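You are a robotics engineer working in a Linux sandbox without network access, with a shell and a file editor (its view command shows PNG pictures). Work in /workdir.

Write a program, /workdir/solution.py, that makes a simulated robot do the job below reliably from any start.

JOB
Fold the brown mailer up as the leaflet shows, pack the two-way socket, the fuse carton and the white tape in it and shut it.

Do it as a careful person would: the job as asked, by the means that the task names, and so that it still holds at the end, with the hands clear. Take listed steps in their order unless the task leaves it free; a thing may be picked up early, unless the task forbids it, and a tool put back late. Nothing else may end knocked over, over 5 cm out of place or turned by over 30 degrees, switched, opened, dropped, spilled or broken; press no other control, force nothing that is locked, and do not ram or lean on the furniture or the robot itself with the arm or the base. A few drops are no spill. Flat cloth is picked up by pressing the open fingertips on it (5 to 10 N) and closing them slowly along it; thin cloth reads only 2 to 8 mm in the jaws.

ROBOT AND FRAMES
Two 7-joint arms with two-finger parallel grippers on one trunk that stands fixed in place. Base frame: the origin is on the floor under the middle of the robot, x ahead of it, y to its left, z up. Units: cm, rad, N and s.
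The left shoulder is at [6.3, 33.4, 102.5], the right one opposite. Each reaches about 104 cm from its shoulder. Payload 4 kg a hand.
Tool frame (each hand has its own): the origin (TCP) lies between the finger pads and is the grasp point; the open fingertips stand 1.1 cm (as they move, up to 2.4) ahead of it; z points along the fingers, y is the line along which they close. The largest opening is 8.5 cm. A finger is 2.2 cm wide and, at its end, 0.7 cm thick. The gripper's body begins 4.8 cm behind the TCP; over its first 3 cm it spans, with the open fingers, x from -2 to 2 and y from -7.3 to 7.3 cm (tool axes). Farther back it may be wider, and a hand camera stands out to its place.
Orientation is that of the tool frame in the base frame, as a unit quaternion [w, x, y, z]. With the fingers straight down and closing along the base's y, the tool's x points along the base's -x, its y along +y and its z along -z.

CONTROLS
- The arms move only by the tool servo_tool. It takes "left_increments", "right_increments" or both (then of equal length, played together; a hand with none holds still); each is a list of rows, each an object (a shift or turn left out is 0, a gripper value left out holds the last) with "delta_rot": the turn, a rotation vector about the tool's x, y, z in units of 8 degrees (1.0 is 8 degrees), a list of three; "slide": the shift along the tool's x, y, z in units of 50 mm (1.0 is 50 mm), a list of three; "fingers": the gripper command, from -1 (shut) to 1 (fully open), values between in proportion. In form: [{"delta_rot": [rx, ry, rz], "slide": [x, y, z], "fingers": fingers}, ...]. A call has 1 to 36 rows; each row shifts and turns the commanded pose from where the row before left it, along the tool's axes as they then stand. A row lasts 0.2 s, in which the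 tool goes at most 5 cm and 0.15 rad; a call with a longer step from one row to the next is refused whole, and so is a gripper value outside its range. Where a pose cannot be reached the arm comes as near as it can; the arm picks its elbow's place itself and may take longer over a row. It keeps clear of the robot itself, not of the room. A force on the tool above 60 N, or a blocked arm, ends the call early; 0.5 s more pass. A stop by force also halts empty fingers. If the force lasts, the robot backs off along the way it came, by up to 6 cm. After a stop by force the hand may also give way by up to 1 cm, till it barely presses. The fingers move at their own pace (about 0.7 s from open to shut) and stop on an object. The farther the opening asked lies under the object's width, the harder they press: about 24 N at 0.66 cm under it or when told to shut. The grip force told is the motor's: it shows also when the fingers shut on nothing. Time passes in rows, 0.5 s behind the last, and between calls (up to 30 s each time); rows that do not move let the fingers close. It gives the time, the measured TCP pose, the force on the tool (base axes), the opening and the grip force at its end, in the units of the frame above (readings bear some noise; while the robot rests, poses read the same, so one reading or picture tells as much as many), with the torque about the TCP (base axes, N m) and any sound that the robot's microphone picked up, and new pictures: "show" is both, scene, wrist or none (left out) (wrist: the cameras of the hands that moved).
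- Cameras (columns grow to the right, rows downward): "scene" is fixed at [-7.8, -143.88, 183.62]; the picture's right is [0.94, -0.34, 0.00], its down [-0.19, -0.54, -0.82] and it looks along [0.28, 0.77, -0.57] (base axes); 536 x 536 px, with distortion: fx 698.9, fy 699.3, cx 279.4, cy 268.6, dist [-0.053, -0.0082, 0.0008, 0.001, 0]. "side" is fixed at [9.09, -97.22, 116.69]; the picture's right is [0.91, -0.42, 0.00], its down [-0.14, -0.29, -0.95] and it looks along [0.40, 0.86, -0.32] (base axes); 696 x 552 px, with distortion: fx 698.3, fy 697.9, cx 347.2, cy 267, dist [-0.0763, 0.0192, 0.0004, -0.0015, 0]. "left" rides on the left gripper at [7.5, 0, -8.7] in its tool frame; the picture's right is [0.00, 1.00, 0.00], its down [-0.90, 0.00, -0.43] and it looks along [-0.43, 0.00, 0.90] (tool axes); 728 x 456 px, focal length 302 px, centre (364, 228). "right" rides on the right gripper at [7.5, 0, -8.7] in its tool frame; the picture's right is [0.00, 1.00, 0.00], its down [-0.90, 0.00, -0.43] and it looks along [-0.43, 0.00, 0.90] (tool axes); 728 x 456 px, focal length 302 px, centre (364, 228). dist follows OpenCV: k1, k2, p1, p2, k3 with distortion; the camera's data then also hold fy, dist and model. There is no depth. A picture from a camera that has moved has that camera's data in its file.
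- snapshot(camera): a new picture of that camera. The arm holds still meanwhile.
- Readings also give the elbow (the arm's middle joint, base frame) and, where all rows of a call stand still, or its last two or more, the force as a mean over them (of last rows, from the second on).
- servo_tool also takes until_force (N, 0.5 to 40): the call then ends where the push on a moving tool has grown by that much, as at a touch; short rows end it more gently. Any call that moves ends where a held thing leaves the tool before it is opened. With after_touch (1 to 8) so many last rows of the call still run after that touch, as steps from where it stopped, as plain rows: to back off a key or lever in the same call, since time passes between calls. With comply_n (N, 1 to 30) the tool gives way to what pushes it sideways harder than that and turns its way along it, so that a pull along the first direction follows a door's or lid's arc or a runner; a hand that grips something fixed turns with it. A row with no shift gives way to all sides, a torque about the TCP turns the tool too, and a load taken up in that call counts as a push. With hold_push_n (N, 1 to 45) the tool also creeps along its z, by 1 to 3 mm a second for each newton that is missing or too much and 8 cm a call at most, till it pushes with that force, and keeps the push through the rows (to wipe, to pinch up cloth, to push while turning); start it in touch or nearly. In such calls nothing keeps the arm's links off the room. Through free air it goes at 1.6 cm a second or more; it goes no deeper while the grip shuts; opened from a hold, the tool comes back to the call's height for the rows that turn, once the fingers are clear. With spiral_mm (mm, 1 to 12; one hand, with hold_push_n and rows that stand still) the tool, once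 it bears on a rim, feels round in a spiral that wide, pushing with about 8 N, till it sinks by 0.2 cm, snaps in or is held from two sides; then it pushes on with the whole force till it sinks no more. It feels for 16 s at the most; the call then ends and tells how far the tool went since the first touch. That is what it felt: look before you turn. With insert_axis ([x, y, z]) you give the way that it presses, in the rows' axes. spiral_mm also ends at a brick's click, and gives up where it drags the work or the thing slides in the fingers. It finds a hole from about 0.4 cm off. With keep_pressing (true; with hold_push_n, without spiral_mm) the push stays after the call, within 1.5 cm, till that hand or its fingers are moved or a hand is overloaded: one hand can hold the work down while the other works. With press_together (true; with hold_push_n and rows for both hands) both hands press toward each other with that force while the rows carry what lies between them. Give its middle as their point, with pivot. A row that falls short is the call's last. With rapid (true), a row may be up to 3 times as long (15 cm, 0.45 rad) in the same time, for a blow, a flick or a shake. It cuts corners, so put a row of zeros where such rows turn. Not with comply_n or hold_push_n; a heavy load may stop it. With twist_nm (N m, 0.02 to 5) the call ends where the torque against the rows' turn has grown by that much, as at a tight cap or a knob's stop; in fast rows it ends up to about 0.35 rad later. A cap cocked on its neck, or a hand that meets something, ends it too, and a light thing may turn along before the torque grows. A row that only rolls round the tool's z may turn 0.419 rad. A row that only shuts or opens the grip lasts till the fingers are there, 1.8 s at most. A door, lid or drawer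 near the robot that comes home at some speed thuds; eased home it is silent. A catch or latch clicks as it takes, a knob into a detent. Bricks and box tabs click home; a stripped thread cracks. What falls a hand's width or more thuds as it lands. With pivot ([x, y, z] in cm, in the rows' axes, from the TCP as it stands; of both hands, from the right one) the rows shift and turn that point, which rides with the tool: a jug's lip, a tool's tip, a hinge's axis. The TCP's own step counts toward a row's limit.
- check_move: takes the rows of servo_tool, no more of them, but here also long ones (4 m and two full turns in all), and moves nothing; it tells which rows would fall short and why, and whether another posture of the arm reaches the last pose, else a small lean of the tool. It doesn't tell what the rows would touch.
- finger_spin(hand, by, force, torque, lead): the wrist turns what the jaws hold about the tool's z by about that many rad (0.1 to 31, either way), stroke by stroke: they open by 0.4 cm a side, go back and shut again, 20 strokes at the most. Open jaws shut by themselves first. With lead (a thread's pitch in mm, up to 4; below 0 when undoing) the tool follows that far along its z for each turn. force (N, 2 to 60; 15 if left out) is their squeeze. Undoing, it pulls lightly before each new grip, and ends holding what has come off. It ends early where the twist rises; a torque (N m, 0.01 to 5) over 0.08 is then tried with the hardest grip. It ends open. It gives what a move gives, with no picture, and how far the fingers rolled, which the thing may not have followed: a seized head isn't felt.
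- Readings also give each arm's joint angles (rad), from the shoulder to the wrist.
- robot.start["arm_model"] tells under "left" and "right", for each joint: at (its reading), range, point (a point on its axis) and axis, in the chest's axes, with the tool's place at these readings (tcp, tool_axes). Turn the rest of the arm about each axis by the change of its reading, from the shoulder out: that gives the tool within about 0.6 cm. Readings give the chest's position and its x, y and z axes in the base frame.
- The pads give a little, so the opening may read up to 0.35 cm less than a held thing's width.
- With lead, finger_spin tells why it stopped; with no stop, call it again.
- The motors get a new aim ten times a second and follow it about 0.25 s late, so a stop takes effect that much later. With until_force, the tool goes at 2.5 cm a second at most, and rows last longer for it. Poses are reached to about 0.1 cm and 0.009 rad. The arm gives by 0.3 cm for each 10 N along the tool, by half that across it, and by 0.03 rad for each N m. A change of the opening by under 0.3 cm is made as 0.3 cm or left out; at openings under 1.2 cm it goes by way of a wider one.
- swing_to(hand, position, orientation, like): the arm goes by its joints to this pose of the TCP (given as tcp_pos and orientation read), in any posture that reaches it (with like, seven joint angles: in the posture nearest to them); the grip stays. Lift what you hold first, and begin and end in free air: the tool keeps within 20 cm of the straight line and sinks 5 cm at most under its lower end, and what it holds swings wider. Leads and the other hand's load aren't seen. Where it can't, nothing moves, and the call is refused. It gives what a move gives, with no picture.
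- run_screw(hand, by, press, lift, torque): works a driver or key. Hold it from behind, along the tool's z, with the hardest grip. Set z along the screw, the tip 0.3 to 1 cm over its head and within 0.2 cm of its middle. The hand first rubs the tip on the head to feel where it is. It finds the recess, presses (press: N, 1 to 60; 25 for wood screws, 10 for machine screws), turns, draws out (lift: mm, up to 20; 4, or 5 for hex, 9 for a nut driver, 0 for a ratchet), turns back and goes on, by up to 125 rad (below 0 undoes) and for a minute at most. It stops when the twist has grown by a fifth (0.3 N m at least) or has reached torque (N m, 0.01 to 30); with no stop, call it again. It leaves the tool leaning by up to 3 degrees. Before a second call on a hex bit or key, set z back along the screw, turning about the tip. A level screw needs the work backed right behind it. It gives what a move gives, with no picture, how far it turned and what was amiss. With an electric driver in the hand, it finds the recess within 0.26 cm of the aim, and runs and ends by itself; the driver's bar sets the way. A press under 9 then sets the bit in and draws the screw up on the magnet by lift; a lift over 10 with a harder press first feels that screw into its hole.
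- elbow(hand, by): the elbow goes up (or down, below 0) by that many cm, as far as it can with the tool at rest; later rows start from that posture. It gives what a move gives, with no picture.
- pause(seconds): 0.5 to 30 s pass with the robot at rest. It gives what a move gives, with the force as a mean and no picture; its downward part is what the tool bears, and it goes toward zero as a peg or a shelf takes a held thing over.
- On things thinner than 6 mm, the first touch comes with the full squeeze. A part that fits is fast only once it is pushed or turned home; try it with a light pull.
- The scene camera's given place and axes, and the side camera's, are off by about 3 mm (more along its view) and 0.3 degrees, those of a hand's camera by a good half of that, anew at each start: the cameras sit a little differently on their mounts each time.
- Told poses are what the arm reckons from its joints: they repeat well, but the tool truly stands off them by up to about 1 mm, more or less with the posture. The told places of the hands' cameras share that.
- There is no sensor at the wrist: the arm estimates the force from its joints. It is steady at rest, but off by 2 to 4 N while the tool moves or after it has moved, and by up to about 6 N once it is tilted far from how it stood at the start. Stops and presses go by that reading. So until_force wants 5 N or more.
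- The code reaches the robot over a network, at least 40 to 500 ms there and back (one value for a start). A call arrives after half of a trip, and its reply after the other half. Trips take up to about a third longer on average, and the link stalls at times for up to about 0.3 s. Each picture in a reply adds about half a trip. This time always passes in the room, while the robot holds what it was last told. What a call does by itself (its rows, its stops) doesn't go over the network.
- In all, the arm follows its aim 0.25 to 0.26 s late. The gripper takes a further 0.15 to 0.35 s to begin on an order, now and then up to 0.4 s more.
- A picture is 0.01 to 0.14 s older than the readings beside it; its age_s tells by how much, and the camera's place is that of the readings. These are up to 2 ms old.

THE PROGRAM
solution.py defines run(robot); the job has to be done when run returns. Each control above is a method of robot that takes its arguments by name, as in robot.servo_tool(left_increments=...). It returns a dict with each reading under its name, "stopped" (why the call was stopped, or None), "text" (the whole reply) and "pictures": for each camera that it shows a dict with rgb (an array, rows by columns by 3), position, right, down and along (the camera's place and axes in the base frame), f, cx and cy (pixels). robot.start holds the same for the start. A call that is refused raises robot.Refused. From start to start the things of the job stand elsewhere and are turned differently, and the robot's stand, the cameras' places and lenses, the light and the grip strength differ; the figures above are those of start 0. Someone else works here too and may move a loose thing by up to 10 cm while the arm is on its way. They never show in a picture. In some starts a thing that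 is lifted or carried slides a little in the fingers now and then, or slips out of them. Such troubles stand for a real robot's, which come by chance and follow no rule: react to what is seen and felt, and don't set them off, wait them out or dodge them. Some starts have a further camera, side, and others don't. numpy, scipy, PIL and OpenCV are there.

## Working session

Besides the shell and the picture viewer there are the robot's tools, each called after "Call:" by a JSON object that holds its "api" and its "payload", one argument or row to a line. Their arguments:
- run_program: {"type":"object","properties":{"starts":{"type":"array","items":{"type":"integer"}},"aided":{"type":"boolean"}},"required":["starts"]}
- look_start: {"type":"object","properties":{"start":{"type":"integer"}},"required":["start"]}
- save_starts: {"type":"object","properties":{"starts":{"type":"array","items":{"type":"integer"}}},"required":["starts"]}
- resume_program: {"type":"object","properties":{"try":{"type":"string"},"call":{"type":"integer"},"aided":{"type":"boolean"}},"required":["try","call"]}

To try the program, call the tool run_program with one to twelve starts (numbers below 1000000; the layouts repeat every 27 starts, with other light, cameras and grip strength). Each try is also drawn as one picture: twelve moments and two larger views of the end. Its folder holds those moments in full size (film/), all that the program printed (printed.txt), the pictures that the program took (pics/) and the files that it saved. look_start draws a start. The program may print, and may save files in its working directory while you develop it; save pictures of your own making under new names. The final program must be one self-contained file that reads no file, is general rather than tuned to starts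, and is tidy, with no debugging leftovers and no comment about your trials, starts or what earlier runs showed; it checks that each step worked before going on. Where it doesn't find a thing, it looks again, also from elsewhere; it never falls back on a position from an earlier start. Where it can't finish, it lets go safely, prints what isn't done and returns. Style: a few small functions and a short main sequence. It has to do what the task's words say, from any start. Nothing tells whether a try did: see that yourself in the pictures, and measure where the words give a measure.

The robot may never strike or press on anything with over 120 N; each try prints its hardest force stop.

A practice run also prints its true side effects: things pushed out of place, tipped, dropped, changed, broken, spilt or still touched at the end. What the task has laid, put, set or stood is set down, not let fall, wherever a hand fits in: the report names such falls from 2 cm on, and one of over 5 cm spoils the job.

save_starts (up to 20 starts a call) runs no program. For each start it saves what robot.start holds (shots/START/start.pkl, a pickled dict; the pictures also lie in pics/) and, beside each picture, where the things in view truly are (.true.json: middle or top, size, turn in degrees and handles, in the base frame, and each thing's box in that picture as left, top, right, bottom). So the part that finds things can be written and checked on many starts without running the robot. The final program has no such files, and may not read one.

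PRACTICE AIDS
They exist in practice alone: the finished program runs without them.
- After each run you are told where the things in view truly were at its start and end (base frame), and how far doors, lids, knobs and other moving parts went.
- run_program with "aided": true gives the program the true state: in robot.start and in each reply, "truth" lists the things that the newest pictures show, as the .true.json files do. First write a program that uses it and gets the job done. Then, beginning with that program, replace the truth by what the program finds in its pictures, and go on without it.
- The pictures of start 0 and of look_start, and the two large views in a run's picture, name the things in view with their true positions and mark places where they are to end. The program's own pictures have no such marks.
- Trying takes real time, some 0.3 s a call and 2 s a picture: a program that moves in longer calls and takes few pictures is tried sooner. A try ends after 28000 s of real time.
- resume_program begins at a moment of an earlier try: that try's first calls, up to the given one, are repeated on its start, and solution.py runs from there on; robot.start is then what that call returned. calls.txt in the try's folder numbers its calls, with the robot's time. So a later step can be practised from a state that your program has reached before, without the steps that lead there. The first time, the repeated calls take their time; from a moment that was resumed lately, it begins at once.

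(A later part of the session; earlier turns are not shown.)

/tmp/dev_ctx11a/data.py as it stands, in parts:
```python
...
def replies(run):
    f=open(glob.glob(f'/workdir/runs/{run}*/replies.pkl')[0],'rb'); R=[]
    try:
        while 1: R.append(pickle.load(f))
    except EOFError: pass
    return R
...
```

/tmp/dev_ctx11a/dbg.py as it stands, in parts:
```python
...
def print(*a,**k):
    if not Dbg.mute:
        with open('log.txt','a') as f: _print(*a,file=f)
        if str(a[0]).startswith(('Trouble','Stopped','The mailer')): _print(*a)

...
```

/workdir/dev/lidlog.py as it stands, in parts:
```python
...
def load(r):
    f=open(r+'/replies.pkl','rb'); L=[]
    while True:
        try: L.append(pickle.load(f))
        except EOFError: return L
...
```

View /workdir/runs/079_start1080/film.png

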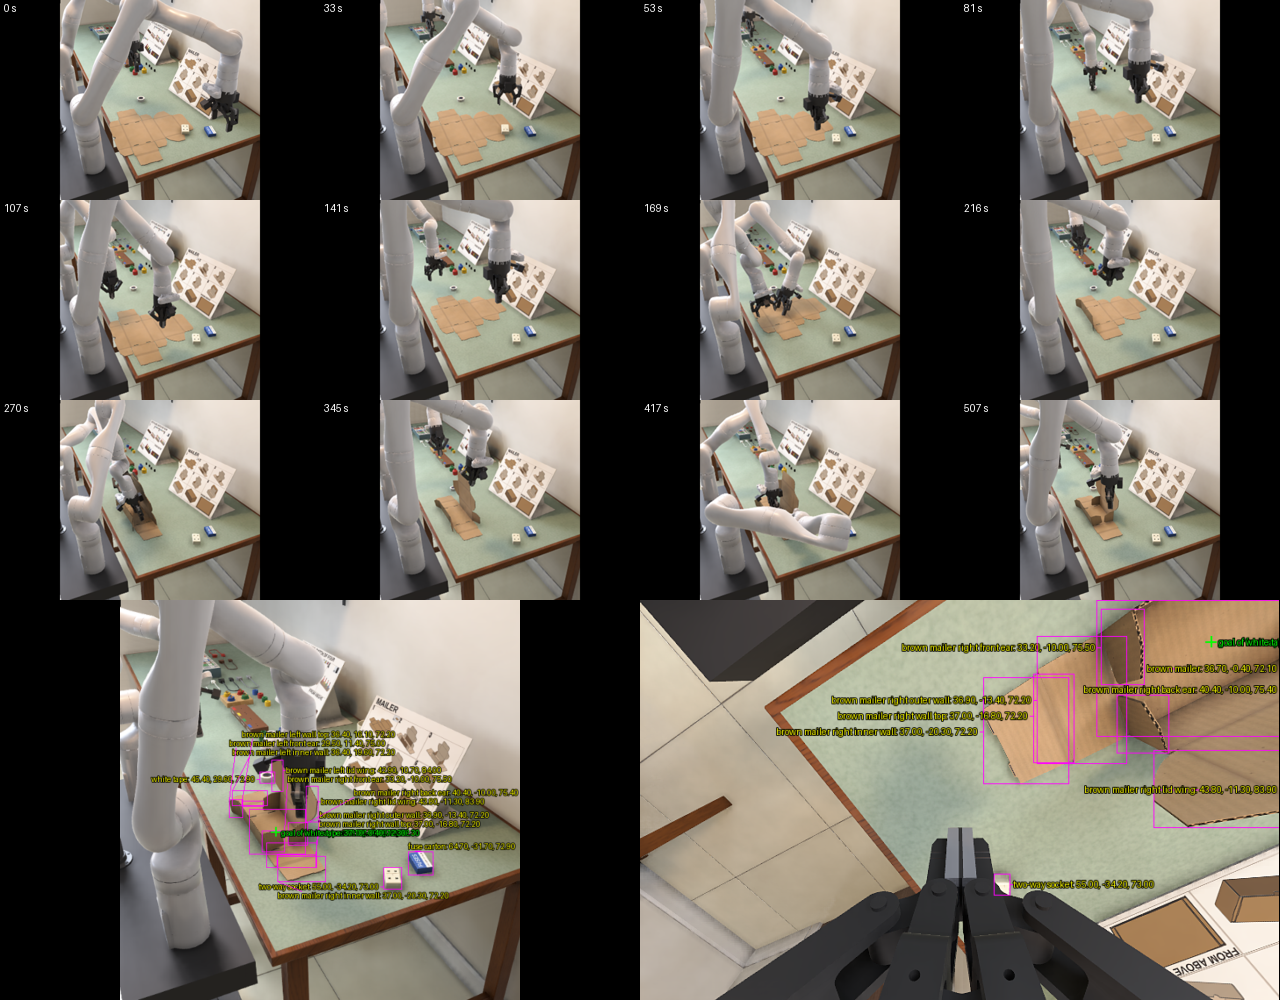

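```bash
cd /workdir; cat dev/dry; cat dev/fake.py | head -70; python3 - <<'E'
import pickle,numpy as np,glob,re
np.set_printoptions(precision=2,suppress=True,linewidth=200)
for run in ('076_start108','076_start111','076_start126','079_start1080','079_start1105','076_start104'):
    f=open(f'/workdir/runs/{run}/replies.pkl','rb'); L=[]
    while True:
        try: L.append(pickle.load(f))
        except EOFError: break
    looks=[int(m[1]) for m in re.finditer(r'#(\d+) LOOK',open(f'/workdir/runs/{run}/log.txt').read())][:8]
    print(run,end=': ')
    for a,b in zip([looks[0]-25]+looks,looks+[len(L)]):
        R=[r for r in L[a:b] if 'left_joint angles' in r]
        print('|',*[f"{max(r[h+'_joint angles'][3] for r in R):.2f}/{max(r[h+'_joint angles'][1] for r in R):.1f}/{min(r[h+'_elbow'][2] for r in R):.0f}" for h in('left','right')],end=' ')
    print()
E
```

```text
#!/bin/bash
python3 /workdir/dev/fake.py ${1:-1} | sed 's/[lr]\/[a-z]*:\(-0.[01]\|0.[0-7]\)(\(pad\|fing\).) //g; s/[lr]\/[a-z]*:\(1\.[0-9]\|0\.[89]\)([a-z+-]*) //g; s/HANDS:\(1\.[2-9]\|2\..\)([^)]*)//' | awk 'NF>1'
"""dry run: python3 dev/fake.py START  (runs solution.py against ideal kinematics, prints clearances)"""
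import sys,pickle,json,glob,os,numpy as np,importlib.util
from scipy.spatial import ConvexHull,cKDTree
from scipy.spatial.transform import Rotation as Rot
os.chdir('/tmp')
sp=importlib.util.spec_from_file_location('S','/workdir/solution.py'); S=importlib.util.module_from_spec(sp); sp.loader.exec_module(S)
def surf(P,d=0.35):
    P=np.array(P,float); H=ConvexHull(P); o=[]
    for a,b,c in P[H.simplices]:
        n=int(max(np.linalg.norm(b-a),np.linalg.norm(c-a),np.linalg.norm(c-b))/d)+1
        i,j=np.mgrid[:n+1,:n+1]; m=i+j<=n
        o.append(a+np.outer(i[m]/n,b-a)+np.outer(j[m]/n,c-a))
    o=np.vstack(o); return o[np.unique(np.round(o/(d*0.7)),axis=0,return_index=True)[1]]
def link(pts,r,hx):
    return [(x,y+r*np.cos(t),z+r*np.sin(t)) for y,z in pts for t in np.arange(8)*np.pi/4 for x in (-hx,hx)]
def cyl(r,z0,z1): return [(r*np.cos(t),r*np.sin(t),z) for t in np.arange(16)*np.pi/8 for z in (z0,z1)]
CACHE={}
def hand(w):
    w=round(w*4)/4
    if w in CACHE: return CACHE[w]
    Z=13.84; th=np.arcsin((w/2+0.75-1.32)/5.75); py,pz=1.32+5.75*np.sin(th),6.09+5.75*np.cos(th); tip=pz+4.45
    da=np.radians(40.06)-th-np.radians(6.7); cy,cz=3.06+3.17*np.cos(da),5.49+3.17*np.sin(da)
    parts={}
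    for s,n in ((1,'+'),(-1,'-')):
        M=np.array([1,s,1])
        parts['pad'+n]=np.array([(x,y,z) for x in (-1.1,1.1) for y in (w/2,w/2+0.65) for z in (tip,tip-3.75)])*M
        parts['fing'+n]=np.array(link([(py,pz),(py+1.8,pz-0.65)],0.6,1.35)+[(x,y,tip-0.65) for x in (-0.8,0.8) for y in (w/2+0.6,w/2+1.22)])*M
        parts['coup'+n]=np.array(link([(py+1.8,pz-0.65),(cy,cz)],0.62,1.35))*M
        parts['driv'+n]=np.array(link([(3.06,5.49),(cy,cz)],0.65,1.35))*M
        parts['knuck'+n]=np.array(link([(1.32,6.09),(py,pz)],0.6,1.95))*M
    parts['base']=cyl(3.75,-1,3)+[(x,y,z) for x in (-3,3) for y in (-4.2,4.2) for z in (4,6.3)]+[(x,y,7.5) for x in (-1.9,1.9) for y in (-2,2)]
    parts['wrist']=cyl(4.6,-21,-1)
    Rc=Rot.from_euler('y',-25.5,degrees=True).as_matrix()
    parts['cam']=[np.array([7.5,0,Z-8.7])+Rc@np.array([x,y,z]) for x in (-2.1,2.1) for y in (-2.1,2.1) for z in (0,-2.4)]+[(3.5,y,1) for y in (-1,1)]
    parts['vis']=[(x,y,z) for x in (3,7.2) for y in (-4.5,4.5) for z in (-1.5,-4.5)]
    P=[surf(v,0.2 if k[:3] in('pad','fin') else 0.35 if k not in('wrist','vis') else 0.7)-[0,0,Z] for k,v in parts.items()]
    N=np.concatenate([[k]*len(p) for k,p in zip(parts,P)]); CACHE[w]=np.vstack(P),N
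    return CACHE[w]
def panel_cloud(angles):
    import cv2
    out={}
    for n,(_,_,_,o) in S.PANELS.items():
        o=np.array(o,np.float32); g=np.mgrid[o[:,0].min():o[:,0].max():0.2,o[:,1].min():o[:,1].max():0.2].reshape(2,-1).T
        g=g[[cv2.pointPolygonTest(o,(float(a),float(b)),False)>=0 for a,b in g]]
        e=np.vstack([np.linspace(a,b,int(np.linalg.norm(b-a)/0.2)+2) for a,b in zip(o,np.roll(o,-1,0))])
        out[n]=np.vstack([g,e])
    return out
FLAT=panel_cloud({})
FROM=int(os.environ.get('FROM',0))
TO=int(os.environ.get('TO',9999))
LOW=[]
def where():
    import traceback
    return '>'.join(f"{f.name}{f.lineno if i==0 else ''}" for i,f in enumerate([f for f in traceback.extract_stack() if f.filename.endswith('solution.py') and f.name not in('run','dmove','move','go','both','call','g')]))
class Fake:
    class Refused(Exception): pass
    def __init__(s,n):
        s.start=pickle.load(open(f'/workdir/shots/{n}/start.pkl','rb')); s.t=0
        s.K={k:S.Kinematics(s.start,k) for k in S.HANDS}; s.q={k:s.K[k].at.copy() for k in S.HANDS}
        s.T={k:list(S.read_tool(s.start,k)) for k in S.HANDS}; s.w={k:8.5 for k in S.HANDS}; s.n=0; s.key=None
        t=[x for f in glob.glob(f'/workdir/shots/{n}/pics/*.true.json') for x in (lambda t:t if isinstance(t,list) else t['things'])(json.load(open(f)))]
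        s.start['truth']=[x for x in t if 'now' not in x]
    def reply(s):
        r={'stopped':None,'text':'','t':s.t,'pictures':{}}
        for k,h in S.HANDS.items():
            r.update({h+'_tcp_pos':s.T[k][0],h+'_orientation':np.roll(Rot.from_matrix(s.T[k][1]).as_quat(),1),h+'_force':[0,0,0],h+"_width":max(s.w[k],4.1),h+'_joint angles':s.q[k],h+'_grip_force':0})
        return r
    def follow(s,k):
        K,q=s.K[k],s.q[k]; tcp,tool=s.T[k]
        for i in range(12):
076_start108: | 2.29/1.0/126 2.47/0.7/134 | 2.31/1.6/100 2.28/1.1/123 | 2.28/0.9/130 2.48/1.8/94 | 2.51/1.8/92 2.26/0.9/129 | 2.50/1.6/102 2.27/0.9/130 | 2.40/1.0/125 2.40/0.9/128 | 2.39/1.0/127 2.38/1.0/124 | 2.40/0.9/129 2.14/0.6/137 | 2.03/1.7/99 1.99/1.7/99 
076_start111: | 2.26/1.0/125 2.46/0.7/134 | 2.30/1.6/100 2.24/1.1/122 | 2.26/0.9/129 2.44/1.8/95 | 2.50/1.8/93 2.22/0.9/129 | 2.48/1.6/102 2.22/0.9/129 | 2.36/1.0/124 2.39/0.9/128 | 2.36/0.9/129 2.33/1.1/123 | 2.36/0.9/128 2.09/0.6/137 | 2.03/1.7/99 1.98/1.7/99 
076_start126: | 2.23/1.0/125 2.44/0.7/134 | 2.25/1.6/101 2.22/1.1/121 | 2.22/0.9/128 2.43/1.7/96 | 2.45/1.8/95 2.21/0.9/128 | 2.44/1.6/104 2.21/0.9/128 | 2.33/1.0/124 2.36/0.9/128 | 2.35/0.9/128 2.31/1.1/123 | 2.34/0.9/128 2.07/0.6/137 | 2.00/1.7/99 1.99/1.7/99 
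079_start1080: | 2.31/1.0/126 2.48/0.7/134 | 2.35/1.7/100 2.28/1.0/124 | 2.30/0.9/130 2.47/1.8/94 | 2.53/2.2/78 2.26/0.9/130 
079_start1105: | 2.19/1.0/124 2.44/0.7/133 | 2.21/1.6/100 2.13/1.2/119 | 2.18/1.0/127 2.33/1.7/98 | 2.43/1.7/96 2.13/1.0/127 | 2.41/1.6/104 2.13/1.0/127 | 2.29/1.0/124 2.34/1.0/125 | 2.30/1.0/127 2.22/1.1/122 | 2.29/1.0/127 2.00/0.6/137 | 2.00/1.7/99 1.99/1.7/99 
076_start104: | 2.15/1.1/123 2.41/0.8/133 | 2.15/1.6/101 2.13/1.2/119 | 2.13/1.0/126 2.37/1.7/97 | 2.36/1.7/98 2.13/1.0/127 | 2.34/1.6/104 2.13/1.0/127 | 2.23/1.1/123 2.31/1.0/126 | 2.30/1.0/126 2.24/1.1/123 | 2.30/1.0/127 2.01/0.6/137 | 2.01/1.7/99 1.99/1.7/99 
```

```bash
cd /workdir; ls dev; wc -l dev/p*.py; cat dev/p4_fold.py
```

```text
all
d5.py
data.py
dbg.py
dry
ears.py
elb.py
ends.py
ev.py
evset.py
fake.py
final
hist.py
items.py
lg
lib0.py
lid.py
lidlog.py
lk.py
lookreg.py
looks.py
m.png
m2.png
maps.py
mk
mkset.py
offline.py
p0_head.py
p1_motion.py
p2_model.py
p3_see.py
p3b_job.py
p4_fold.py
p4_v1.py
p5_lay.py
p6_pack.py
p6b_lid.py
p7_main.py
prs.py
q.py
regtop.py
rooms.py
sc100.py
sc137.py
sheet.py
show.py
sl
slip.py
srch.py
summ.py
t1.py
t10.py
t11.py
t12.py
t13.py
t14.py
t2.py
t3.py
t4.py
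t5.py
t6.py
t7.py
t8.py
t9.py
tc.py
tuckfit.py
unused.py
vis.py
    1 dev/p0_head.py
  256 dev/p1_motion.py
   51 dev/p2_model.py
  169 dev/p3_see.py
  166 dev/p3b_job.py
  276 dev/p4_fold.py
  201 dev/p4_v1.py
  261 dev/p5_lay.py
  105 dev/p6_pack.py
   95 dev/p6b_lid.py
   41 dev/p7_main.py
   17 dev/prs.py
 1639 total


# ---------------------------------------------------------------- folding

def jaw(u, v, z, lean, heading, opening):
    """The pose that puts the inner tip edge of one finger (the one at heading - 90) on a point."""
    p = pose(u, v, z, lean, heading, opening)
    p[:3] -= opening / 2 * axes_of(p)[:, 1]
    return p


def aimed(back, closing, heading_near):
    """Lean and heading of a hand whose body lies toward `back` and which closes about along `closing`."""
    z = -vec(*back) / np.linalg.norm(back)
    y = vec(*closing) - z * (z @ closing)
    y /= np.linalg.norm(y)
    p = pose_of(np.zeros(3), np.c_[np.cross(y, z), y, z], heading_near, 0)
    return p[3:5], p[5]


def arc(first, last, step=8):
    return np.linspace(first, last, int(np.ceil(abs(last - first) / step)) + 1)


def prise_up(job, side, crease, out, width, overlap, angle):
    """Lifts a flat panel's edge by the friction of a pad pushed against it, and feels where the blank lies."""
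    way = vec(cos(out), sin(out))

    def pad(reach, z):
        return jaw(*(vec(*crease) + way * reach), z - 0.05, way * (3.5 + 2 * min(z, 5.5)), out + 90, 8.5)
    outward = job.box.points((side * way[0], way[1], 0)) - job.box.origin
    job.go(side, shifted(pad(width + 1.2, 0), dz=8), shifted(pad(width + 1.2, 0), dz=0.8))
    if not job.go(side, *[shifted(pad(reach, 0), dz=-0.2) for reach in (width + 1.2, width - overlap)],
                  step=0.4, until_force=32):
        raise Failed("something is in the finger's way")
    farther, holder = job.arms.lag(side) @ outward - overlap, job.arms.measured(-side)
    job.shift_box(max(farther, 0) * outward)
    job.go(side, *[pad(width * cos(a) - overlap, width * sin(a)) for a in arc(0, angle, 5)], step=0.3)
    job.wait(3)
    job.go(side, pad(width * cos(angle) + 0.3, width * sin(angle)), pad(width + 1.2, width * sin(angle)), step=0.6)
    print('prise', f'{farther:.2f} {(job.arms.measured(-side) - holder)[:3] @ outward:.2f}')  #dev
    if Dbg.dry: return  #dev
    if farther > 0.15 - overlap:
        job.shift_box((min(farther, 0) + (job.arms.measured(-side) - holder)[:3] @ outward) * outward)


def fold_front(job):
    """Bends the front wall far over, so that it springs back to upright."""
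    def pad(a, r=5.2):
        return jaw(7.5, -WALL_V - r * cos(a) - 0.15 * sin(a), 0.15 + r * sin(a) - 0.15 * cos(a), (0, -22), 0, 3)
    job.park(-1, 90, 8.5)
    job.park(1, 0, 8.5)
    job.hold(-1, pose(1.6, 3, 0, (0, 22), 90, 8.5), depth=1.3)
    if job.angle("front") < 55:
        prise_up(job, 1, (2.6, -WALL_V), -90, 6.3, 1.15, 33)
    else:
        job.go(1, shifted(pad(12, 7.6), dz=8))
    Dbg.angles["front"] = 12  #dev
    job.go(1, pad(12, 7.6), pad(3, 7.4))
    job.go(1, pad(3, 6), pad(12, 5.6), pad(26, 5.5), pad(42, 5.3), *map(pad, arc(50, 130)), step=0.7)
    job.go(1, *map(pad, arc(130, 158)), step=0.2)
    Dbg.angles["front"] = 147  #dev
    job.wait(10)
    job.go(1, *map(pad, arc(158, 80)), step=1)
    Dbg.angles["front"] = 89  #dev
    job.go(1, shifted(pad(80), dz=4), pose(20, -2, 12, heading=45, opening=8.5))
    job.let_go(-1)


def raise_back(job):
    """Gets a finger under the lid, by way of its wing, and swings lid and back wall up."""
    def under(u, z, lean=58):
        return jaw(u, 18.6, z, (lean, 0), 90, 8.5)

    def carrying(a, u=8.6):
        rise, way = (np.interp(a, (12, 50, 90, 130), y) for y in ((14, 20, 30, 32), (90, 65, 85, 105)))
        lean, heading = aimed((cos(rise), sin(rise) * cos(way), sin(rise) * sin(way)), (0, sin(a), -cos(a)), 90 + a)
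        return jaw(u, WALL_V + 12.6 * cos(a), 12.6 * sin(a), lean, heading, 8.5)
    job.hold(1, pose(6, 18.7, 0, (4, 0), 270), depth=1.4)
    prise_up(job, -1, (WING_U, 18.7), 0, 5.5, 0.65, 34)
    Dbg.angles["wing", -1] = 13  #dev
    job.let_go(1, 10)
    job.hold(1, pose(2, 0.5, 0, (0, -16), 270, 8.5), depth=1.1)
    job.go(-1, under(16, 4), under(15.2, 1))
    job.go(-1, under(15.2, 0.65), under(13.2, 0.65), under(12, 1.5, 63), carrying(11.5, 10.5), carrying(12), step=0.5)
    job.go(-1, *map(carrying, arc(12, 99)), step=1.2)
    Dbg.angles.update(back=97, lid=6)  #dev
    job.wait(8)
    job.go(-1, *map(carrying, arc(99, 46)), step=1.5)
    Dbg.angles.update(back=55, lid=0)  #dev
    job.go(-1, carrying(46, 18))
    job.let_go(1, 10)


def fold_back(job):
    """Bends the back wall far over, so that it springs back to upright."""
    def behind(a, u=7):
        r = np.interp(a, (60, 100), (9.5, 5.7))
        back = [np.interp(a, (50, 90, 140), y) for y in ((0.84, 0.8, 0.45), (0.44, 0.2, 0), (0.32, 0.56, 0.9))]
        normal = vec(0, sin(a), -cos(a))
        lean, heading = aimed(back, np.cross(vec(0, sin(min(a, 100)), -cos(min(a, 100))), back), 90)
        axes = axes_of(pose(0, 0, 0, lean, heading))
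        gap = 0.15 + 1.1 * abs(axes[:, 0] @ normal) + 0.62 * abs(axes[:, 1] @ normal)
        return pose(*(vec(u, WALL_V + r * cos(a), 0.15 + r * sin(a)) + gap * normal), lean, heading)
    job.park(-1, 90, 8.5)
    job.park(1, 240)
    if job.angle("back") < 48:
        raise_back(job)
    job.hold(1, pose(18.5, 0, 0, (12, 0), 0, 8.5), depth=1.3, via=[pose(18, -4, 12, (12, 0), 180, 8.5)])
    job.go(-1, behind(45, 20), behind(45, 16))
    job.go(-1, behind(45), *map(behind, arc(52, 130)), step=0.8)
    job.go(-1, *map(behind, arc(130, 160)), step=0.2)
    Dbg.angles.update(back=149, lid=0)  #dev
    job.wait(10)
    job.go(-1, *map(behind, arc(160, 78)), step=1)
    Dbg.angles.update(back=88, lid=0)  #dev
    job.go(-1, behind(78, 22))
    job.let_go(1, 10)


def on_lid(lid, u, along, inward):
    """A point given along the lid and inward from it."""
    return vec(u, WALL_V - along * sin(lid) - inward * cos(lid), HINGE_Z + along * cos(lid) - inward * sin(lid))


def lid_pose(lid, tip, back, closing, heading_near, opening):
    hinge = on_lid(lid, 0, 0, 0)
    lean, heading = aimed(on_lid(lid, *back) - hinge, on_lid(lid, *closing) - hinge, heading_near)
    return pose(*on_lid(lid, *tip), lean, heading, opening)


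def nudge_front(job):
    """Pushes the front wall back in, which folding its ears has spread."""
    def against(gap):
        return pose(7.8, -WALL_V - 1.2 - gap, 4.6, (63, 0), 90)
    job.go(-1, shifted(against(2), dx=10), against(2))
    job.go(-1, against(-0.3), against(2), step=0.4)
    job.go(-1, shifted(against(2), dx=14))


def lean_lid(job):
    """Straightens the wing that was lifted and leans the lid back, out of the way of the side walls."""
    def wing(k, opening=0, out=0):
        a = -22 * k
        way = vec(cos(a), 0, sin(a))
        back = way * sin(50) + vec(0, cos(50), 0)
        return lid_pose(-36 * k, vec(WING_U, 7, 0) + 3 * way + out * back, back, (sin(a), 0, -cos(a)), 180 - a, opening)
    job.go(-1, shifted(wing(0, 5, 7), dx=6), wing(0, 5, 7))
    job.go(-1, wing(0, 5), wing(0), wing(0), step=2)
    job.go(-1, *map(wing, np.linspace(0, 1, 6)), step=0.4)
    job.wait(6)
    job.go(-1, *map(wing, np.linspace(1, 0.5, 4)), shifted(wing(0.5), dy=-0.6), step=0.5)
    Dbg.angles.update({("wing", -1): -6, "lid": -15})  #dev
    job.go(-1, wing(0.4, 3), wing(0.4, 3, 7), shifted(wing(0.4, 3, 7), dx=6), step=2)


def hold_base(job, side):
    """One hand presses on the base between the walls, the other stands ready beside the box."""
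    job.park(side, 240, 4)
    job.park(-side, 90)
    job.hold(side, pose(2, -0.7, 0, (0, 0), 270, 4), depth=1.0, via=[pose(2, -2, 12, (0, 0), 270, 4)])


def fold_ears(job, side):
    """Sweeps both ears of one side round with the side of the shut fingers."""
    def beside(end, a):
        r, gap = np.interp(a, (0, 30), (4.35, 3.8)), 0.15 + 1.1 * abs(cos(a)) + 0.31 * abs(sin(a))
        way = np.interp(a, (40, 110), (0, -18)) if end > 0 else 0
        return pose(EAR_U + r * cos(a) + gap * sin(a), end * (WALL_V - r * sin(a) + gap * cos(a)), 2.8,
                    (63 * cos(way), 63 * sin(way)), 90 + way)
    hold_base(job, -side)
    for end, name in ((1, "back ear"), (-1, "front ear")):
        if job.angle((name, side)) > 90 - SLACK:
            continue
        start = shifted(beside(end, 0), -1, 4.2 * end, 0.8)
        job.go(side, shifted(start, dx=9, dz=5), shifted(start, dx=2, dz=2))
        job.go(side, start, *[beside(end, a) for a in arc(0, 155)], step=0.8)
        Dbg.angles[name, side] = 150  #dev
        job.wait(10)
        job.go(side, *[beside(end, a) for a in arc(155, 75)], step=1)
        Dbg.angles[name, side] = 89  #dev
        job.go(side, shifted(beside(end, 75), dx=8, dz=3))
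    job.let_go(-side, 12)


def square_up(job):
    """Makes way for the side walls."""
    hold_base(job, 1)
    nudge_front(job)
    lean_lid(job)
    job.let_go(1, 12)


def on_side(opening, z=3.1):
    """The pose that pinches a side wall from above."""
    return pose(9.5 - max(opening - 1, 0) / 2, -0.2, z, (0, -28), 270, opening)


ABOVE_SIDE = pose(9.5, -2, 10, (0, -10), 270, 3)


def roll_side(job, side):
    """Raises the outer wall, rolls the inner wall over it and pinches the two."""
    def finger(u, z, lean, heading=180, opening=0):
        return jaw(u, -0.8, z, (lean, 0), min(heading, 270 - 0.4 * lean), opening)

    def raising(a):
        return finger(SIDE_U + 10.9 * cos(a), 10.9 * sin(a), np.interp(a, (8, 80), (50, 30)),
                      np.interp(a, (20, 75), (180, 270)), np.interp(a, (70, 100), (0, 5.4)))

    def rolling(a):
        lean = np.interp(a, (65, 110, 150), (26, 16, 0))
        gap = 0.15 + 0.65 * max(cos(a + lean), 0)
        u, z = 9.7 - 4.5 * sin(a) + gap * cos(a), 7.1 + 4.5 * cos(a) + gap * sin(a)
        return finger(u, z, lean, 270, (np.interp(a, (65, 90), (11.2, 10.0)) - u) / cos(lean))
    job.park(side, 180)
    job.go(side, finger(25.5, 4, 25), finger(24.6, 0.55, 25))
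    job.go(side, finger(23.3, 0.55, 25), finger(22.4, 1.2, 40), *map(raising, arc(8, 100)), step=1)
    Dbg.angles.update({("outer", side): 80, ("top", side): 10, ("inner", side): 48})  #dev
    job.go(side, *map(rolling, arc(65, 150)), step=0.5)
    Dbg.angles.update({("outer", side): 90, ("top", side): 55, ("inner", side): 125})  #dev
    job.go(side, on_side(2.4), on_side(0.7), on_side(0.7), step=0.5)
    print('pinch', job.arms.reading(side, "width"), state())  #dev
    if not 0.88 < job.arms.reading(side, "width") < 2.3 and not Dbg.dry:
        raise Failed("the side wall did not roll over")


def press_top(job, side):
    job.hold(side, pose(9.25, -0.5, HEIGHT, (0, 0), 270), depth=1.3)
    job.wait(5)
    print('pressed', state())  #dev
    job.let_go(side, 5)


def fold_side(job, side):
    """One hand rolls a side wall up, the other presses its tabs home."""
    def pressing(u, z):
        return pose(-u, 2.8, z, (57, -13), 257)
    job.park(side, 90, 8.5)
    job.park(-side, 240)
    job.hold(-side, pose(3.1, -0.8, 0, (0, 0), 270), depth=1.2, via=[pose(3.1, -2, 12, (0, 0), 270)])
    if job.angle(("outer", side)) < 35:
        prise_up(job, side, (16.5, -0.3), 0, 6.45, 1.15, 56)
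    Dbg.angles.update({("top", side): 2, ("inner", side): 26})  #dev
    roll_side(job, side)
    job.let_go(-side, 10)
    job.go(-side, pressing(2, 11))
    job.arms.clicks = 0
    for u in (9.7, 9.3, 10.0):
        job.go(-side, pressing(u, 8.2))
        job.both({side: [on_side(0.7, 2.5)], -side: [pressing(u, 5.7)]}, step=0.12)
        job.wait(2)
        Dbg.angles.update({("top", side): 90, ("inner", side): 90})  #dev
        job.go(-side, pressing(u, 8.2))
        if job.arms.clicks:
            break
    job.go(-side, pressing(2, 11), pose(3, -2, 12, (20, 0), 255))
    job.park(-side, None)
    job.go(side, on_side(0.7), shifted(on_side(1), opening=3), shifted(on_side(1), opening=3), ABOVE_SIDE)
    if not job.arms.clicks and not Dbg.dry:
        raise Failed("the tabs did not click")
    press_top(job, side)


BOX_X = 53


def place_box(job):
    """Slides the box, by its left wall, to where both hands get round it."""
    job.park(-1, 240, 3)
    job.go(-1, shifted(ABOVE_SIDE, dz=2), ABOVE_SIDE, shifted(on_side(1), opening=3))
    job.go(-1, on_side(0.7), on_side(0.7), step=0.2)
    job.box = Frame(BOX_X, np.clip(job.box.origin[1], -1, 1), TABLE, -90)
    job.go(-1, on_side(0.7), step=0.6)
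    job.go(-1, shifted(on_side(1), opening=3), shifted(on_side(1), opening=3), ABOVE_SIDE)
    press_top(job, -1)
```

```bash
cd /workdir; cat dev/p0_head.py dev/p1_motion.py dev/p3b_job.py
```

```text
"""Folds the mailer, packs the socket, the fuse carton and the tape in it and shuts it."""
import re
from contextlib import contextmanager, suppress

import cv2
import numpy as np
from scipy.spatial.transform import Rotation as Rot

HANDS = {1: "right", -1: "left"}
FINGERS_DOWN = np.diag([1.0, -1.0, -1.0])
TABLE, FREE_AIR = 72.0, 80.5


class Failed(Exception):
    """A step that could not be done."""


def vec(*values):
    return np.array(values, float)


def sin(degrees):
    return np.sin(np.radians(degrees))


def cos(degrees):
    return np.cos(np.radians(degrees))


def wrap(degrees, period=360.0):
    return (degrees + period / 2) % period - period / 2


def turn2(degrees):
    return np.array([[cos(degrees), -sin(degrees)], [sin(degrees), cos(degrees)]])


def turn3(axis, degrees):
    return Rot.from_rotvec(np.radians(degrees) * np.asarray(axis, float)).as_matrix()


# ---------------------------------------------------------------- hand poses
# A pose is [x, y, z, lean x, lean y, heading, opening]: the point between the
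# fingertips, how far the hand leans from upright (degrees), the side that its
# camera is on (degrees) and the opening.

def pose(x, y, z, lean=(0, 0), heading=90, opening=0):
    return vec(x, y, z, *lean, heading, opening)


def shifted(p, dx=0, dy=0, dz=0, opening=None):
    return vec(p[0] + dx, p[1] + dy, p[2] + dz, *p[3:6], p[6] if opening is None else opening)


def tip_ahead(opening):
    """How far the fingertips stand ahead of the TCP."""
    return 2.4 - 5.7 * (cos(6) - np.sqrt(1 - (max(opening, 0) / 11.4 - sin(6)) ** 2))


def axes_of(p):
    return turn3((-p[4], p[3], 0), 1) @ turn3((0, 0, 1), p[5]) @ FINGERS_DOWN


def tool_of(p):
    axes = axes_of(p)
    return p[:3] - axes[:, 2] * tip_ahead(p[6]), axes


def pose_of(tip, axes, heading_near, opening):
    back = -axes[:, 2]
    lean = back[:2] / max(np.hypot(*back[:2]), 1e-9) * np.degrees(np.arccos(min(back[2], 1.0)))
    x = turn3((-lean[1], lean[0], 0), -1) @ axes[:, 0]
    heading = heading_near + wrap(np.degrees(np.arctan2(x[1], x[0])) - heading_near)
    return vec(*tip, *lean, heading, opening)


def read_tool(reply, side):
    w, x, y, z = reply[HANDS[side] + "_orientation"]
    return vec(*reply[HANDS[side] + "_tcp_pos"]), Rot.from_quat([x, y, z, w]).as_matrix()


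class Frame:
    """A level frame on the table. Poses are written for the right hand and mirrored for the left."""

    def __init__(self, x, y, z, yaw):
        self.origin, self.yaw = vec(x, y, z), yaw

    def points(self, local):
        return np.asarray(local, float) @ turn3((0, 0, 1), self.yaw).T + self.origin

    def local(self, points):
        return (np.asarray(points, float) - self.origin) @ turn3((0, 0, 1), self.yaw)

    def place(self, side, p):
        heading = p[5] if side > 0 else 180 - p[5]
        lean = turn2(self.yaw) @ (side * p[3], p[4])
        return vec(*self.points((side * p[0], p[1], p[2])), *lean, heading + self.yaw, p[6])

    def unplace(self, side, p):
        (u, v, z), lean, heading = self.local(p[:3]), turn2(-self.yaw) @ p[3:5], p[5] - self.yaw
        return vec(side * u, v, z, side * lean[0], lean[1], heading if side > 0 else 180 - heading, p[6])


class Kinematics:
    """One arm's joints, to choose postures and to know what it reaches."""

    def __init__(self, start, side):
        model, chest = start["arm_model"][HANDS[side]], vec(*start["chest position"])
        self.at, self.limits = vec(*model["at"]), np.array(model["range"])
        self.points, self.axes = np.array(model["point"]) + chest, np.array(model["axis"])
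        self.tcp, self.tool = vec(*model["tcp"]) + chest, read_tool(start, side)[1]

    def forward(self, q):
        turn, shift, points, axes = np.eye(3), np.zeros(3), [], []
        steps = Rot.from_rotvec(self.axes * (q - self.at)[:, None]).as_matrix()
        for point, axis, step in zip(self.points, self.axes, steps):
            points.append(turn @ point + shift)
            axes.append(turn @ axis)
            shift, turn = shift + turn @ (point - step @ point), turn @ step
        return turn @ self.tcp + shift, turn @ self.tool, np.array(points), np.array(axes)

    def solve(self, p):
        """Joint angles with the elbow up for a pose, or None if it is out of reach."""
        tcp, tool = tool_of(p)
        bearing = np.arctan2(*(tcp - self.points[0])[1::-1])
        rest = vec(-bearing, 0.6, 0, 1.5, 0, 1.1, 0)
        q = rest + vec(0, 0, 0, 0, 0, 0, np.clip(np.radians(p[5]) - bearing, -3, 3) * self.roll_sign())
        for i in range(60):
            at, axes_now, points, axes = self.forward(q)
            error = np.r_[(tcp - at) / 30, Rot.from_matrix(tool @ axes_now.T).as_rotvec()]
            jacobian = np.vstack([np.cross(axes, at - points).T / 30, axes.T])
            inverse = jacobian.T @ np.linalg.inv(jacobian @ jacobian.T + 1e-3 * np.eye(6))
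            step = inverse @ error
            if i < 45:
                step += (np.eye(7) - inverse @ jacobian) @ ((rest - q) * vec(0, 0.3, 0.3, 0, 0.1, 0.15, 0))
            q = np.clip(q + step * min(1, 0.4 / max(np.abs(step).max(), 1e-9)), *self.limits.T)
        return q if np.linalg.norm(error) < 0.01 else None

    def roll_sign(self):
        return -np.sign(self.axes[6] @ self.tool[:, 2])


class Arms:
    """Moves the hands through lists of poses and keeps track of what they were told."""

    def __init__(self, robot):
        self.robot, self.reply, self.clicks = robot, robot.start, 0
        self.kinematics = {side: Kinematics(robot.start, side) for side in HANDS}
        self.told = {side: pose(0, 0, 0, heading=0, opening=8.5) for side in HANDS}
        for side in HANDS:
            self.told[side] = self.measured(side)

    def note(self, reply):
        self.reply = reply
        self.clicks += str(reply.get("heard")).count("click")

    def reading(self, side, name):
        return np.array(self.reply[f"{HANDS[side]}_{name}"])

    def measured(self, side, turn=0):
        """A hand's pose, its heading within half a turn of the told one plus the given turn."""
        tcp, axes = read_tool(self.reply, side)
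        heading, opening = self.told[side][5:]
        return pose_of(tcp + axes[:, 2] * tip_ahead(opening), axes, heading + turn, opening)

    def lag(self, side):
        """How far the hand is from where it was told to be."""
        return (self.measured(side) - self.told[side])[:3]

    def from_shoulder(self, side, point):
        """The distance and the bearing of a point."""
        x, y = vec(*point[:2]) - self.kinematics[side].points[1][:2]
        return np.hypot(x, y), np.degrees(np.arctan2(y, x))

    def swing(self, side, p):
        """Goes by the joints to a pose in free air, in a posture with the elbow up."""
        p = shifted(p, opening=self.told[side][6])
        like = self.kinematics[side].solve(p)
        if like is None:
            raise Failed("a pose is out of reach")
        tcp, axes = tool_of(p)
        self.reply = self.robot.swing_to(hand=HANDS[side], position=tcp.tolist(), like=like.tolist(),
                                         orientation=np.roll(Rot.from_matrix(axes).as_quat(), 1).tolist())
        self.told[side] = p

    def settle(self):
        """Brings the elbows, which wander in the course of the work, back up and apart."""
        for side in HANDS:
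            with suppress(Failed, self.robot.Refused):
                self.swing(side, self.told[side])

    def unflip(self, side):
        """Brings a wrist that has gone over to its mirrored posture back: straightened, it turns in place."""
        if self.reading(side, "joint angles")[5] > 0:
            return
        start = self.told[side]
        for _ in range(3):
            straighter = self.reading(side, "joint angles") * vec(1, 1, 1, 1, 1, 0.4, 1)
            axes = self.kinematics[side].forward(straighter)[1]
            self.go(side, pose_of((50, start[1], start[2] + 8), axes, *start[5:]))
        self.swing(side, self.told[side])
        self.go(side, start)

    def steps(self, ways, step):
        """Cuts the ways, which have equally many poses, into steps that one row can make."""
        now = {side: self.told[side] for side in ways}
        for leg in zip(*ways.values()):
            goal = dict(zip(ways, leg))
            count = 1
            for side in ways:
                change = goal[side] - now[side]
                angle = np.hypot(*change[3:5]) + abs(change[5])
                length = np.linalg.norm(change[:3]) + 0.04 * np.hypot(*change[3:5]) + 0.2 * abs(change[6])
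                count = max(count, int(np.ceil(max(length / step, angle / 8, abs(change[6]) / 2) - 1e-6)))
            for i in range(1, count + 1):
                yield {side: now[side] + (goal[side] - now[side]) * i / count for side in ways}
            now = goal

    def move(self, ways, step=4.0, carrying=False, **options):
        """Runs {side: poses}. False if a wanted touch or the loss of what is carried ended it early."""
        steps = list(self.steps(ways, step))
        for first in range(0, len(steps), 36):
            rows, before = {HANDS[side] + "_increments": [] for side in ways}, dict(self.told)
            for poses in steps[first:first + 36]:
                for side, p in poses.items():
                    rows[HANDS[side] + "_increments"].append(row(self.told[side], p))
                    self.told[side] = p
            self.note(self.robot.servo_tool(**rows, **options))
            stop = self.reply["stopped"]
            if not stop and "out of reach" not in self.reply["text"]:
                for side in ways:
                    if self.told[side][2] > FREE_AIR:
                        self.told[side][:3] += 0.4 * self.lag(side)
                continue
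            wanted = self.told
            self.told = {side: self.measured(side, (before[side][5] - wanted[side][5]) / 2) for side in HANDS}
            slipped = re.search(r"row (\d+) \((\w+).*left the tool", stop or "")
            if slipped and slipped[2] not in [HANDS[side] for side in ways]:
                raise Failed("the mailer slid away under the hand that held it down")
            if slipped and not carrying:
                rest = [{**wanted, **poses} for poses in steps[first + int(slipped[1]):] or steps[-1:]]
                return self.move({side: [poses[side] for poses in rest] for side in HANDS}, step, **options)
            if slipped or "as much as was asked" in str(stop):
                return False
            raise Failed(stop or "a pose is out of reach")
        return True

    def go(self, side, *poses, **options):
        return self.move({side: poses}, **options)


def row(old, new):
    (tcp, axes), (next_tcp, next_axes) = tool_of(old), tool_of(new)
    return {"slide": (axes.T @ (next_tcp - tcp) / 5).tolist(),
            "delta_rot": (Rot.from_matrix(axes.T @ next_axes).as_rotvec(degrees=True) / 8).tolist(),
            "fingers": float(np.clip(new[6] / 4.25 - 1, -1, 1))}



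# ---------------------------------------------------------------- acting and checking

SLACK, LID_SLACK, SPREADS = 20, 7, (24, 16, 32)


class Job:
    """The hands, the items, the mailer's frame and the angles at which its creases were last seen."""

    def __init__(self, robot):
        self.robot, self.arms = robot, Arms(robot)
        self.box, self.room, self.inside, self.items, self.angles, self.held = None, None, None, {}, {}, {}

    def angle(self, name):
        return self.angles.get(name, 0)

    def walled(self):
        return self.angle(("outer", -1)) > 70

    def shift_box(self, by):
        self.box = Frame(*(self.box.origin + by), self.box.yaw)

    def go(self, side, *poses, **options):
        return self.arms.go(side, *[self.box.place(side, p) for p in poses], **options)

    def both(self, ways, **options):
        return self.arms.move({side: [self.box.place(side, p) for p in way] for side, way in ways.items()}, **options)

    def view(self, side):
        picture = self.robot.snapshot(camera=HANDS[side])["pictures"][HANDS[side]]
        return View(picture, self.arms.reading(side, "width"))

    def look(self):
        """Pictures of the mailer from both sides."""
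        eyes = [pose(17, v, 30, (35, 0), 0) for v in (-3, 5)] if self.walled() else [pose(21, 0, 28, (18, 0), 0)]
        way, views = [pose(27, -3, 20, heading=0)], []
        for side in HANDS:
            self.park(side, None)
        for eye in eyes:
            self.both({side: [eye] if views else [*way, eye] for side in HANDS})
            views += [self.view(side) for side in HANDS]
        self.arms.settle()
        self.both({side: way for side in HANDS})
        return views

    def wait(self, seconds):
        self.arms.note(self.robot.pause(seconds=seconds))

    def hold(self, side, p, depth=1.6, via=()):
        """Presses the card onto the table, without a sideways push."""
        touch = shifted(p, dz=CARD + 1.1 * sin(np.hypot(*p[3:5])))
        self.go(side, *via, shifted(touch, dz=8), shifted(touch, dz=0.8))
        self.held[side] = touch
        self.go(side, shifted(touch, dz=-depth), step=0.6)
        push = self.arms.reading(side, "force")
        self.arms.go(side, shifted(self.arms.told[side], *0.06 * push[:2]))

    def let_go(self, side, height=8):
        touch = self.held.pop(side)
        touch[6] = min(1.2 * touch[6], 8.5)
        self.go(side, touch, shifted(touch, dz=1.5), shifted(touch, dz=height))

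    def park(self, side, heading, opening=0):
        """Takes a hand out beside the box, where it has room to turn."""
        now = self.box.unplace(side, self.arms.told[side])
        self.go(side, pose(27, now[1], max(now[2], 10), now[3:5] * (0.5, 0), min(now[5], 245), now[6]),
                pose(27, -3, 12, (0, 0), np.clip(now[5], 150, 240), opening))
        self.arms.unflip(side)
        if heading is not None:
            self.go(side, pose(27, -3, 12, (0, 0), heading, opening))


def stand_by(job):
    job.arms.move({side: [pose(38, -46 * side, 104, heading=0)] for side in HANDS})
    job.arms.settle()


def survey(job, spread):
    """Pictures of the whole workplace."""
    views = []
    for x, lean in ((48, 0), (55, -28)):
        job.arms.move({side: [pose(x, -spread * side, 110, (lean, 0), 0)] for side in HANDS})
        views += [job.view(side) for side in HANDS]
    stand_by(job)
    return views


def set_down(job, side, p, gap=1.0):
    """Lowers what is held until it stands, and lets go of it. False if it was lost on the way."""
    arms = job.arms
    width = float(arms.reading(side, "width"))
    if not arms.go(side, shifted(p, dz=-0.1), step=0.4, carrying=True, until_force=7):
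        p = arms.told[side]
    kept = "left the tool" not in str(arms.reply["stopped"])
    arms.go(side, *[shifted(p, opening=min(width + gap, 8.5))] * 5)
    arms.go(side, shifted(arms.told[side], dz=4), step=1.5)
    return kept


def clear_hands(job):
    """Sets down or lets go of whatever the hands have, and draws them back."""
    for side in HANDS:
        now, width = job.arms.told[side], float(job.arms.reading(side, "width"))
        with suppress(Failed, job.robot.Refused):
            if side in job.held:
                job.let_go(side)
            elif now[6] == 0 and width > 2:
                set_down(job, side, vec(*now[:2], TABLE + 0.8, *now[3:]))
            else:
                now = shifted(now, opening=min(width + 1.5, 8.5) if width > 0.15 else 0)
                job.arms.go(side, now, now, now, shifted(now, *(-6 * axes_of(now)[:, 2] + (0, 0, 3))), step=1.5)


@contextmanager
def trying(job):
    """Ends a step that goes wrong with the hands clear, so that it can be looked at and tried again."""
    try:
        yield
    except (Failed, job.robot.Refused) as trouble:
        print("Trouble:", trouble)
        clear_hands(job)


def find_mailer(job, wanted):
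    """The mailer's frame and the angles of its creases, seen from close by or else from high up."""
    def fitted(guess):
        frame, seen = fit_mailer(views, job.box, guess, [*{"lid": 0, **wanted}])
        return *cover(views, frame, seen), frame, seen
    hoped = {**job.angles, **wanted}
    lids = job.angle("lid"), hoped.get("lid", 0)
    for look in (job.look, lambda: survey(job, SPREADS[0])):
        views = look()
        fit = fitted(hoped)
        score, area, frame, seen = fit if bent(fit[3], wanted) else max(fit, fitted(job.angles), key=lambda f: f[0])
        report(job, frame, seen, wanted, score / area, bent(seen, wanted))  #dev
        if score > (0.6 if job.walled() else 0.8) * area and min(lids) - 35 < seen["lid"] < max(lids) + 35:
            return frame, seen
    raise Failed("the mailer does not lie as it should")


def bent(seen, wanted):
    return all(seen[name] > angle - (LID_SLACK if name == "lid" else SLACK)
               for name, angle in wanted.items() if angle > 45)


def stands_as(job, wanted):
    """Looks at the mailer and notes where it is. True if its folds stand at the wanted angles."""
    frame, seen = find_mailer(job, wanted)
    if not job.walled() or np.linalg.norm(frame.origin - job.box.origin) > 0.7 or abs(frame.yaw - job.box.yaw) > 2.5:
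        job.box = frame
    Dbg.box = job.box  #dev
    job.angles = {**job.angles, **wanted} if bent(seen, wanted) else seen
    return bent(seen, wanted)


def fold(job, action, wanted, *side):
    """Does a step until it is seen to be done. One that was cut short is always given a second go."""
    for attempt in range(3):
        finished = False
        with trying(job):
            action(job, *side)
            finished = True
        if stands_as(job, wanted) and (finished or attempt):
            return
    raise Failed("the card does not stay as it should")
```

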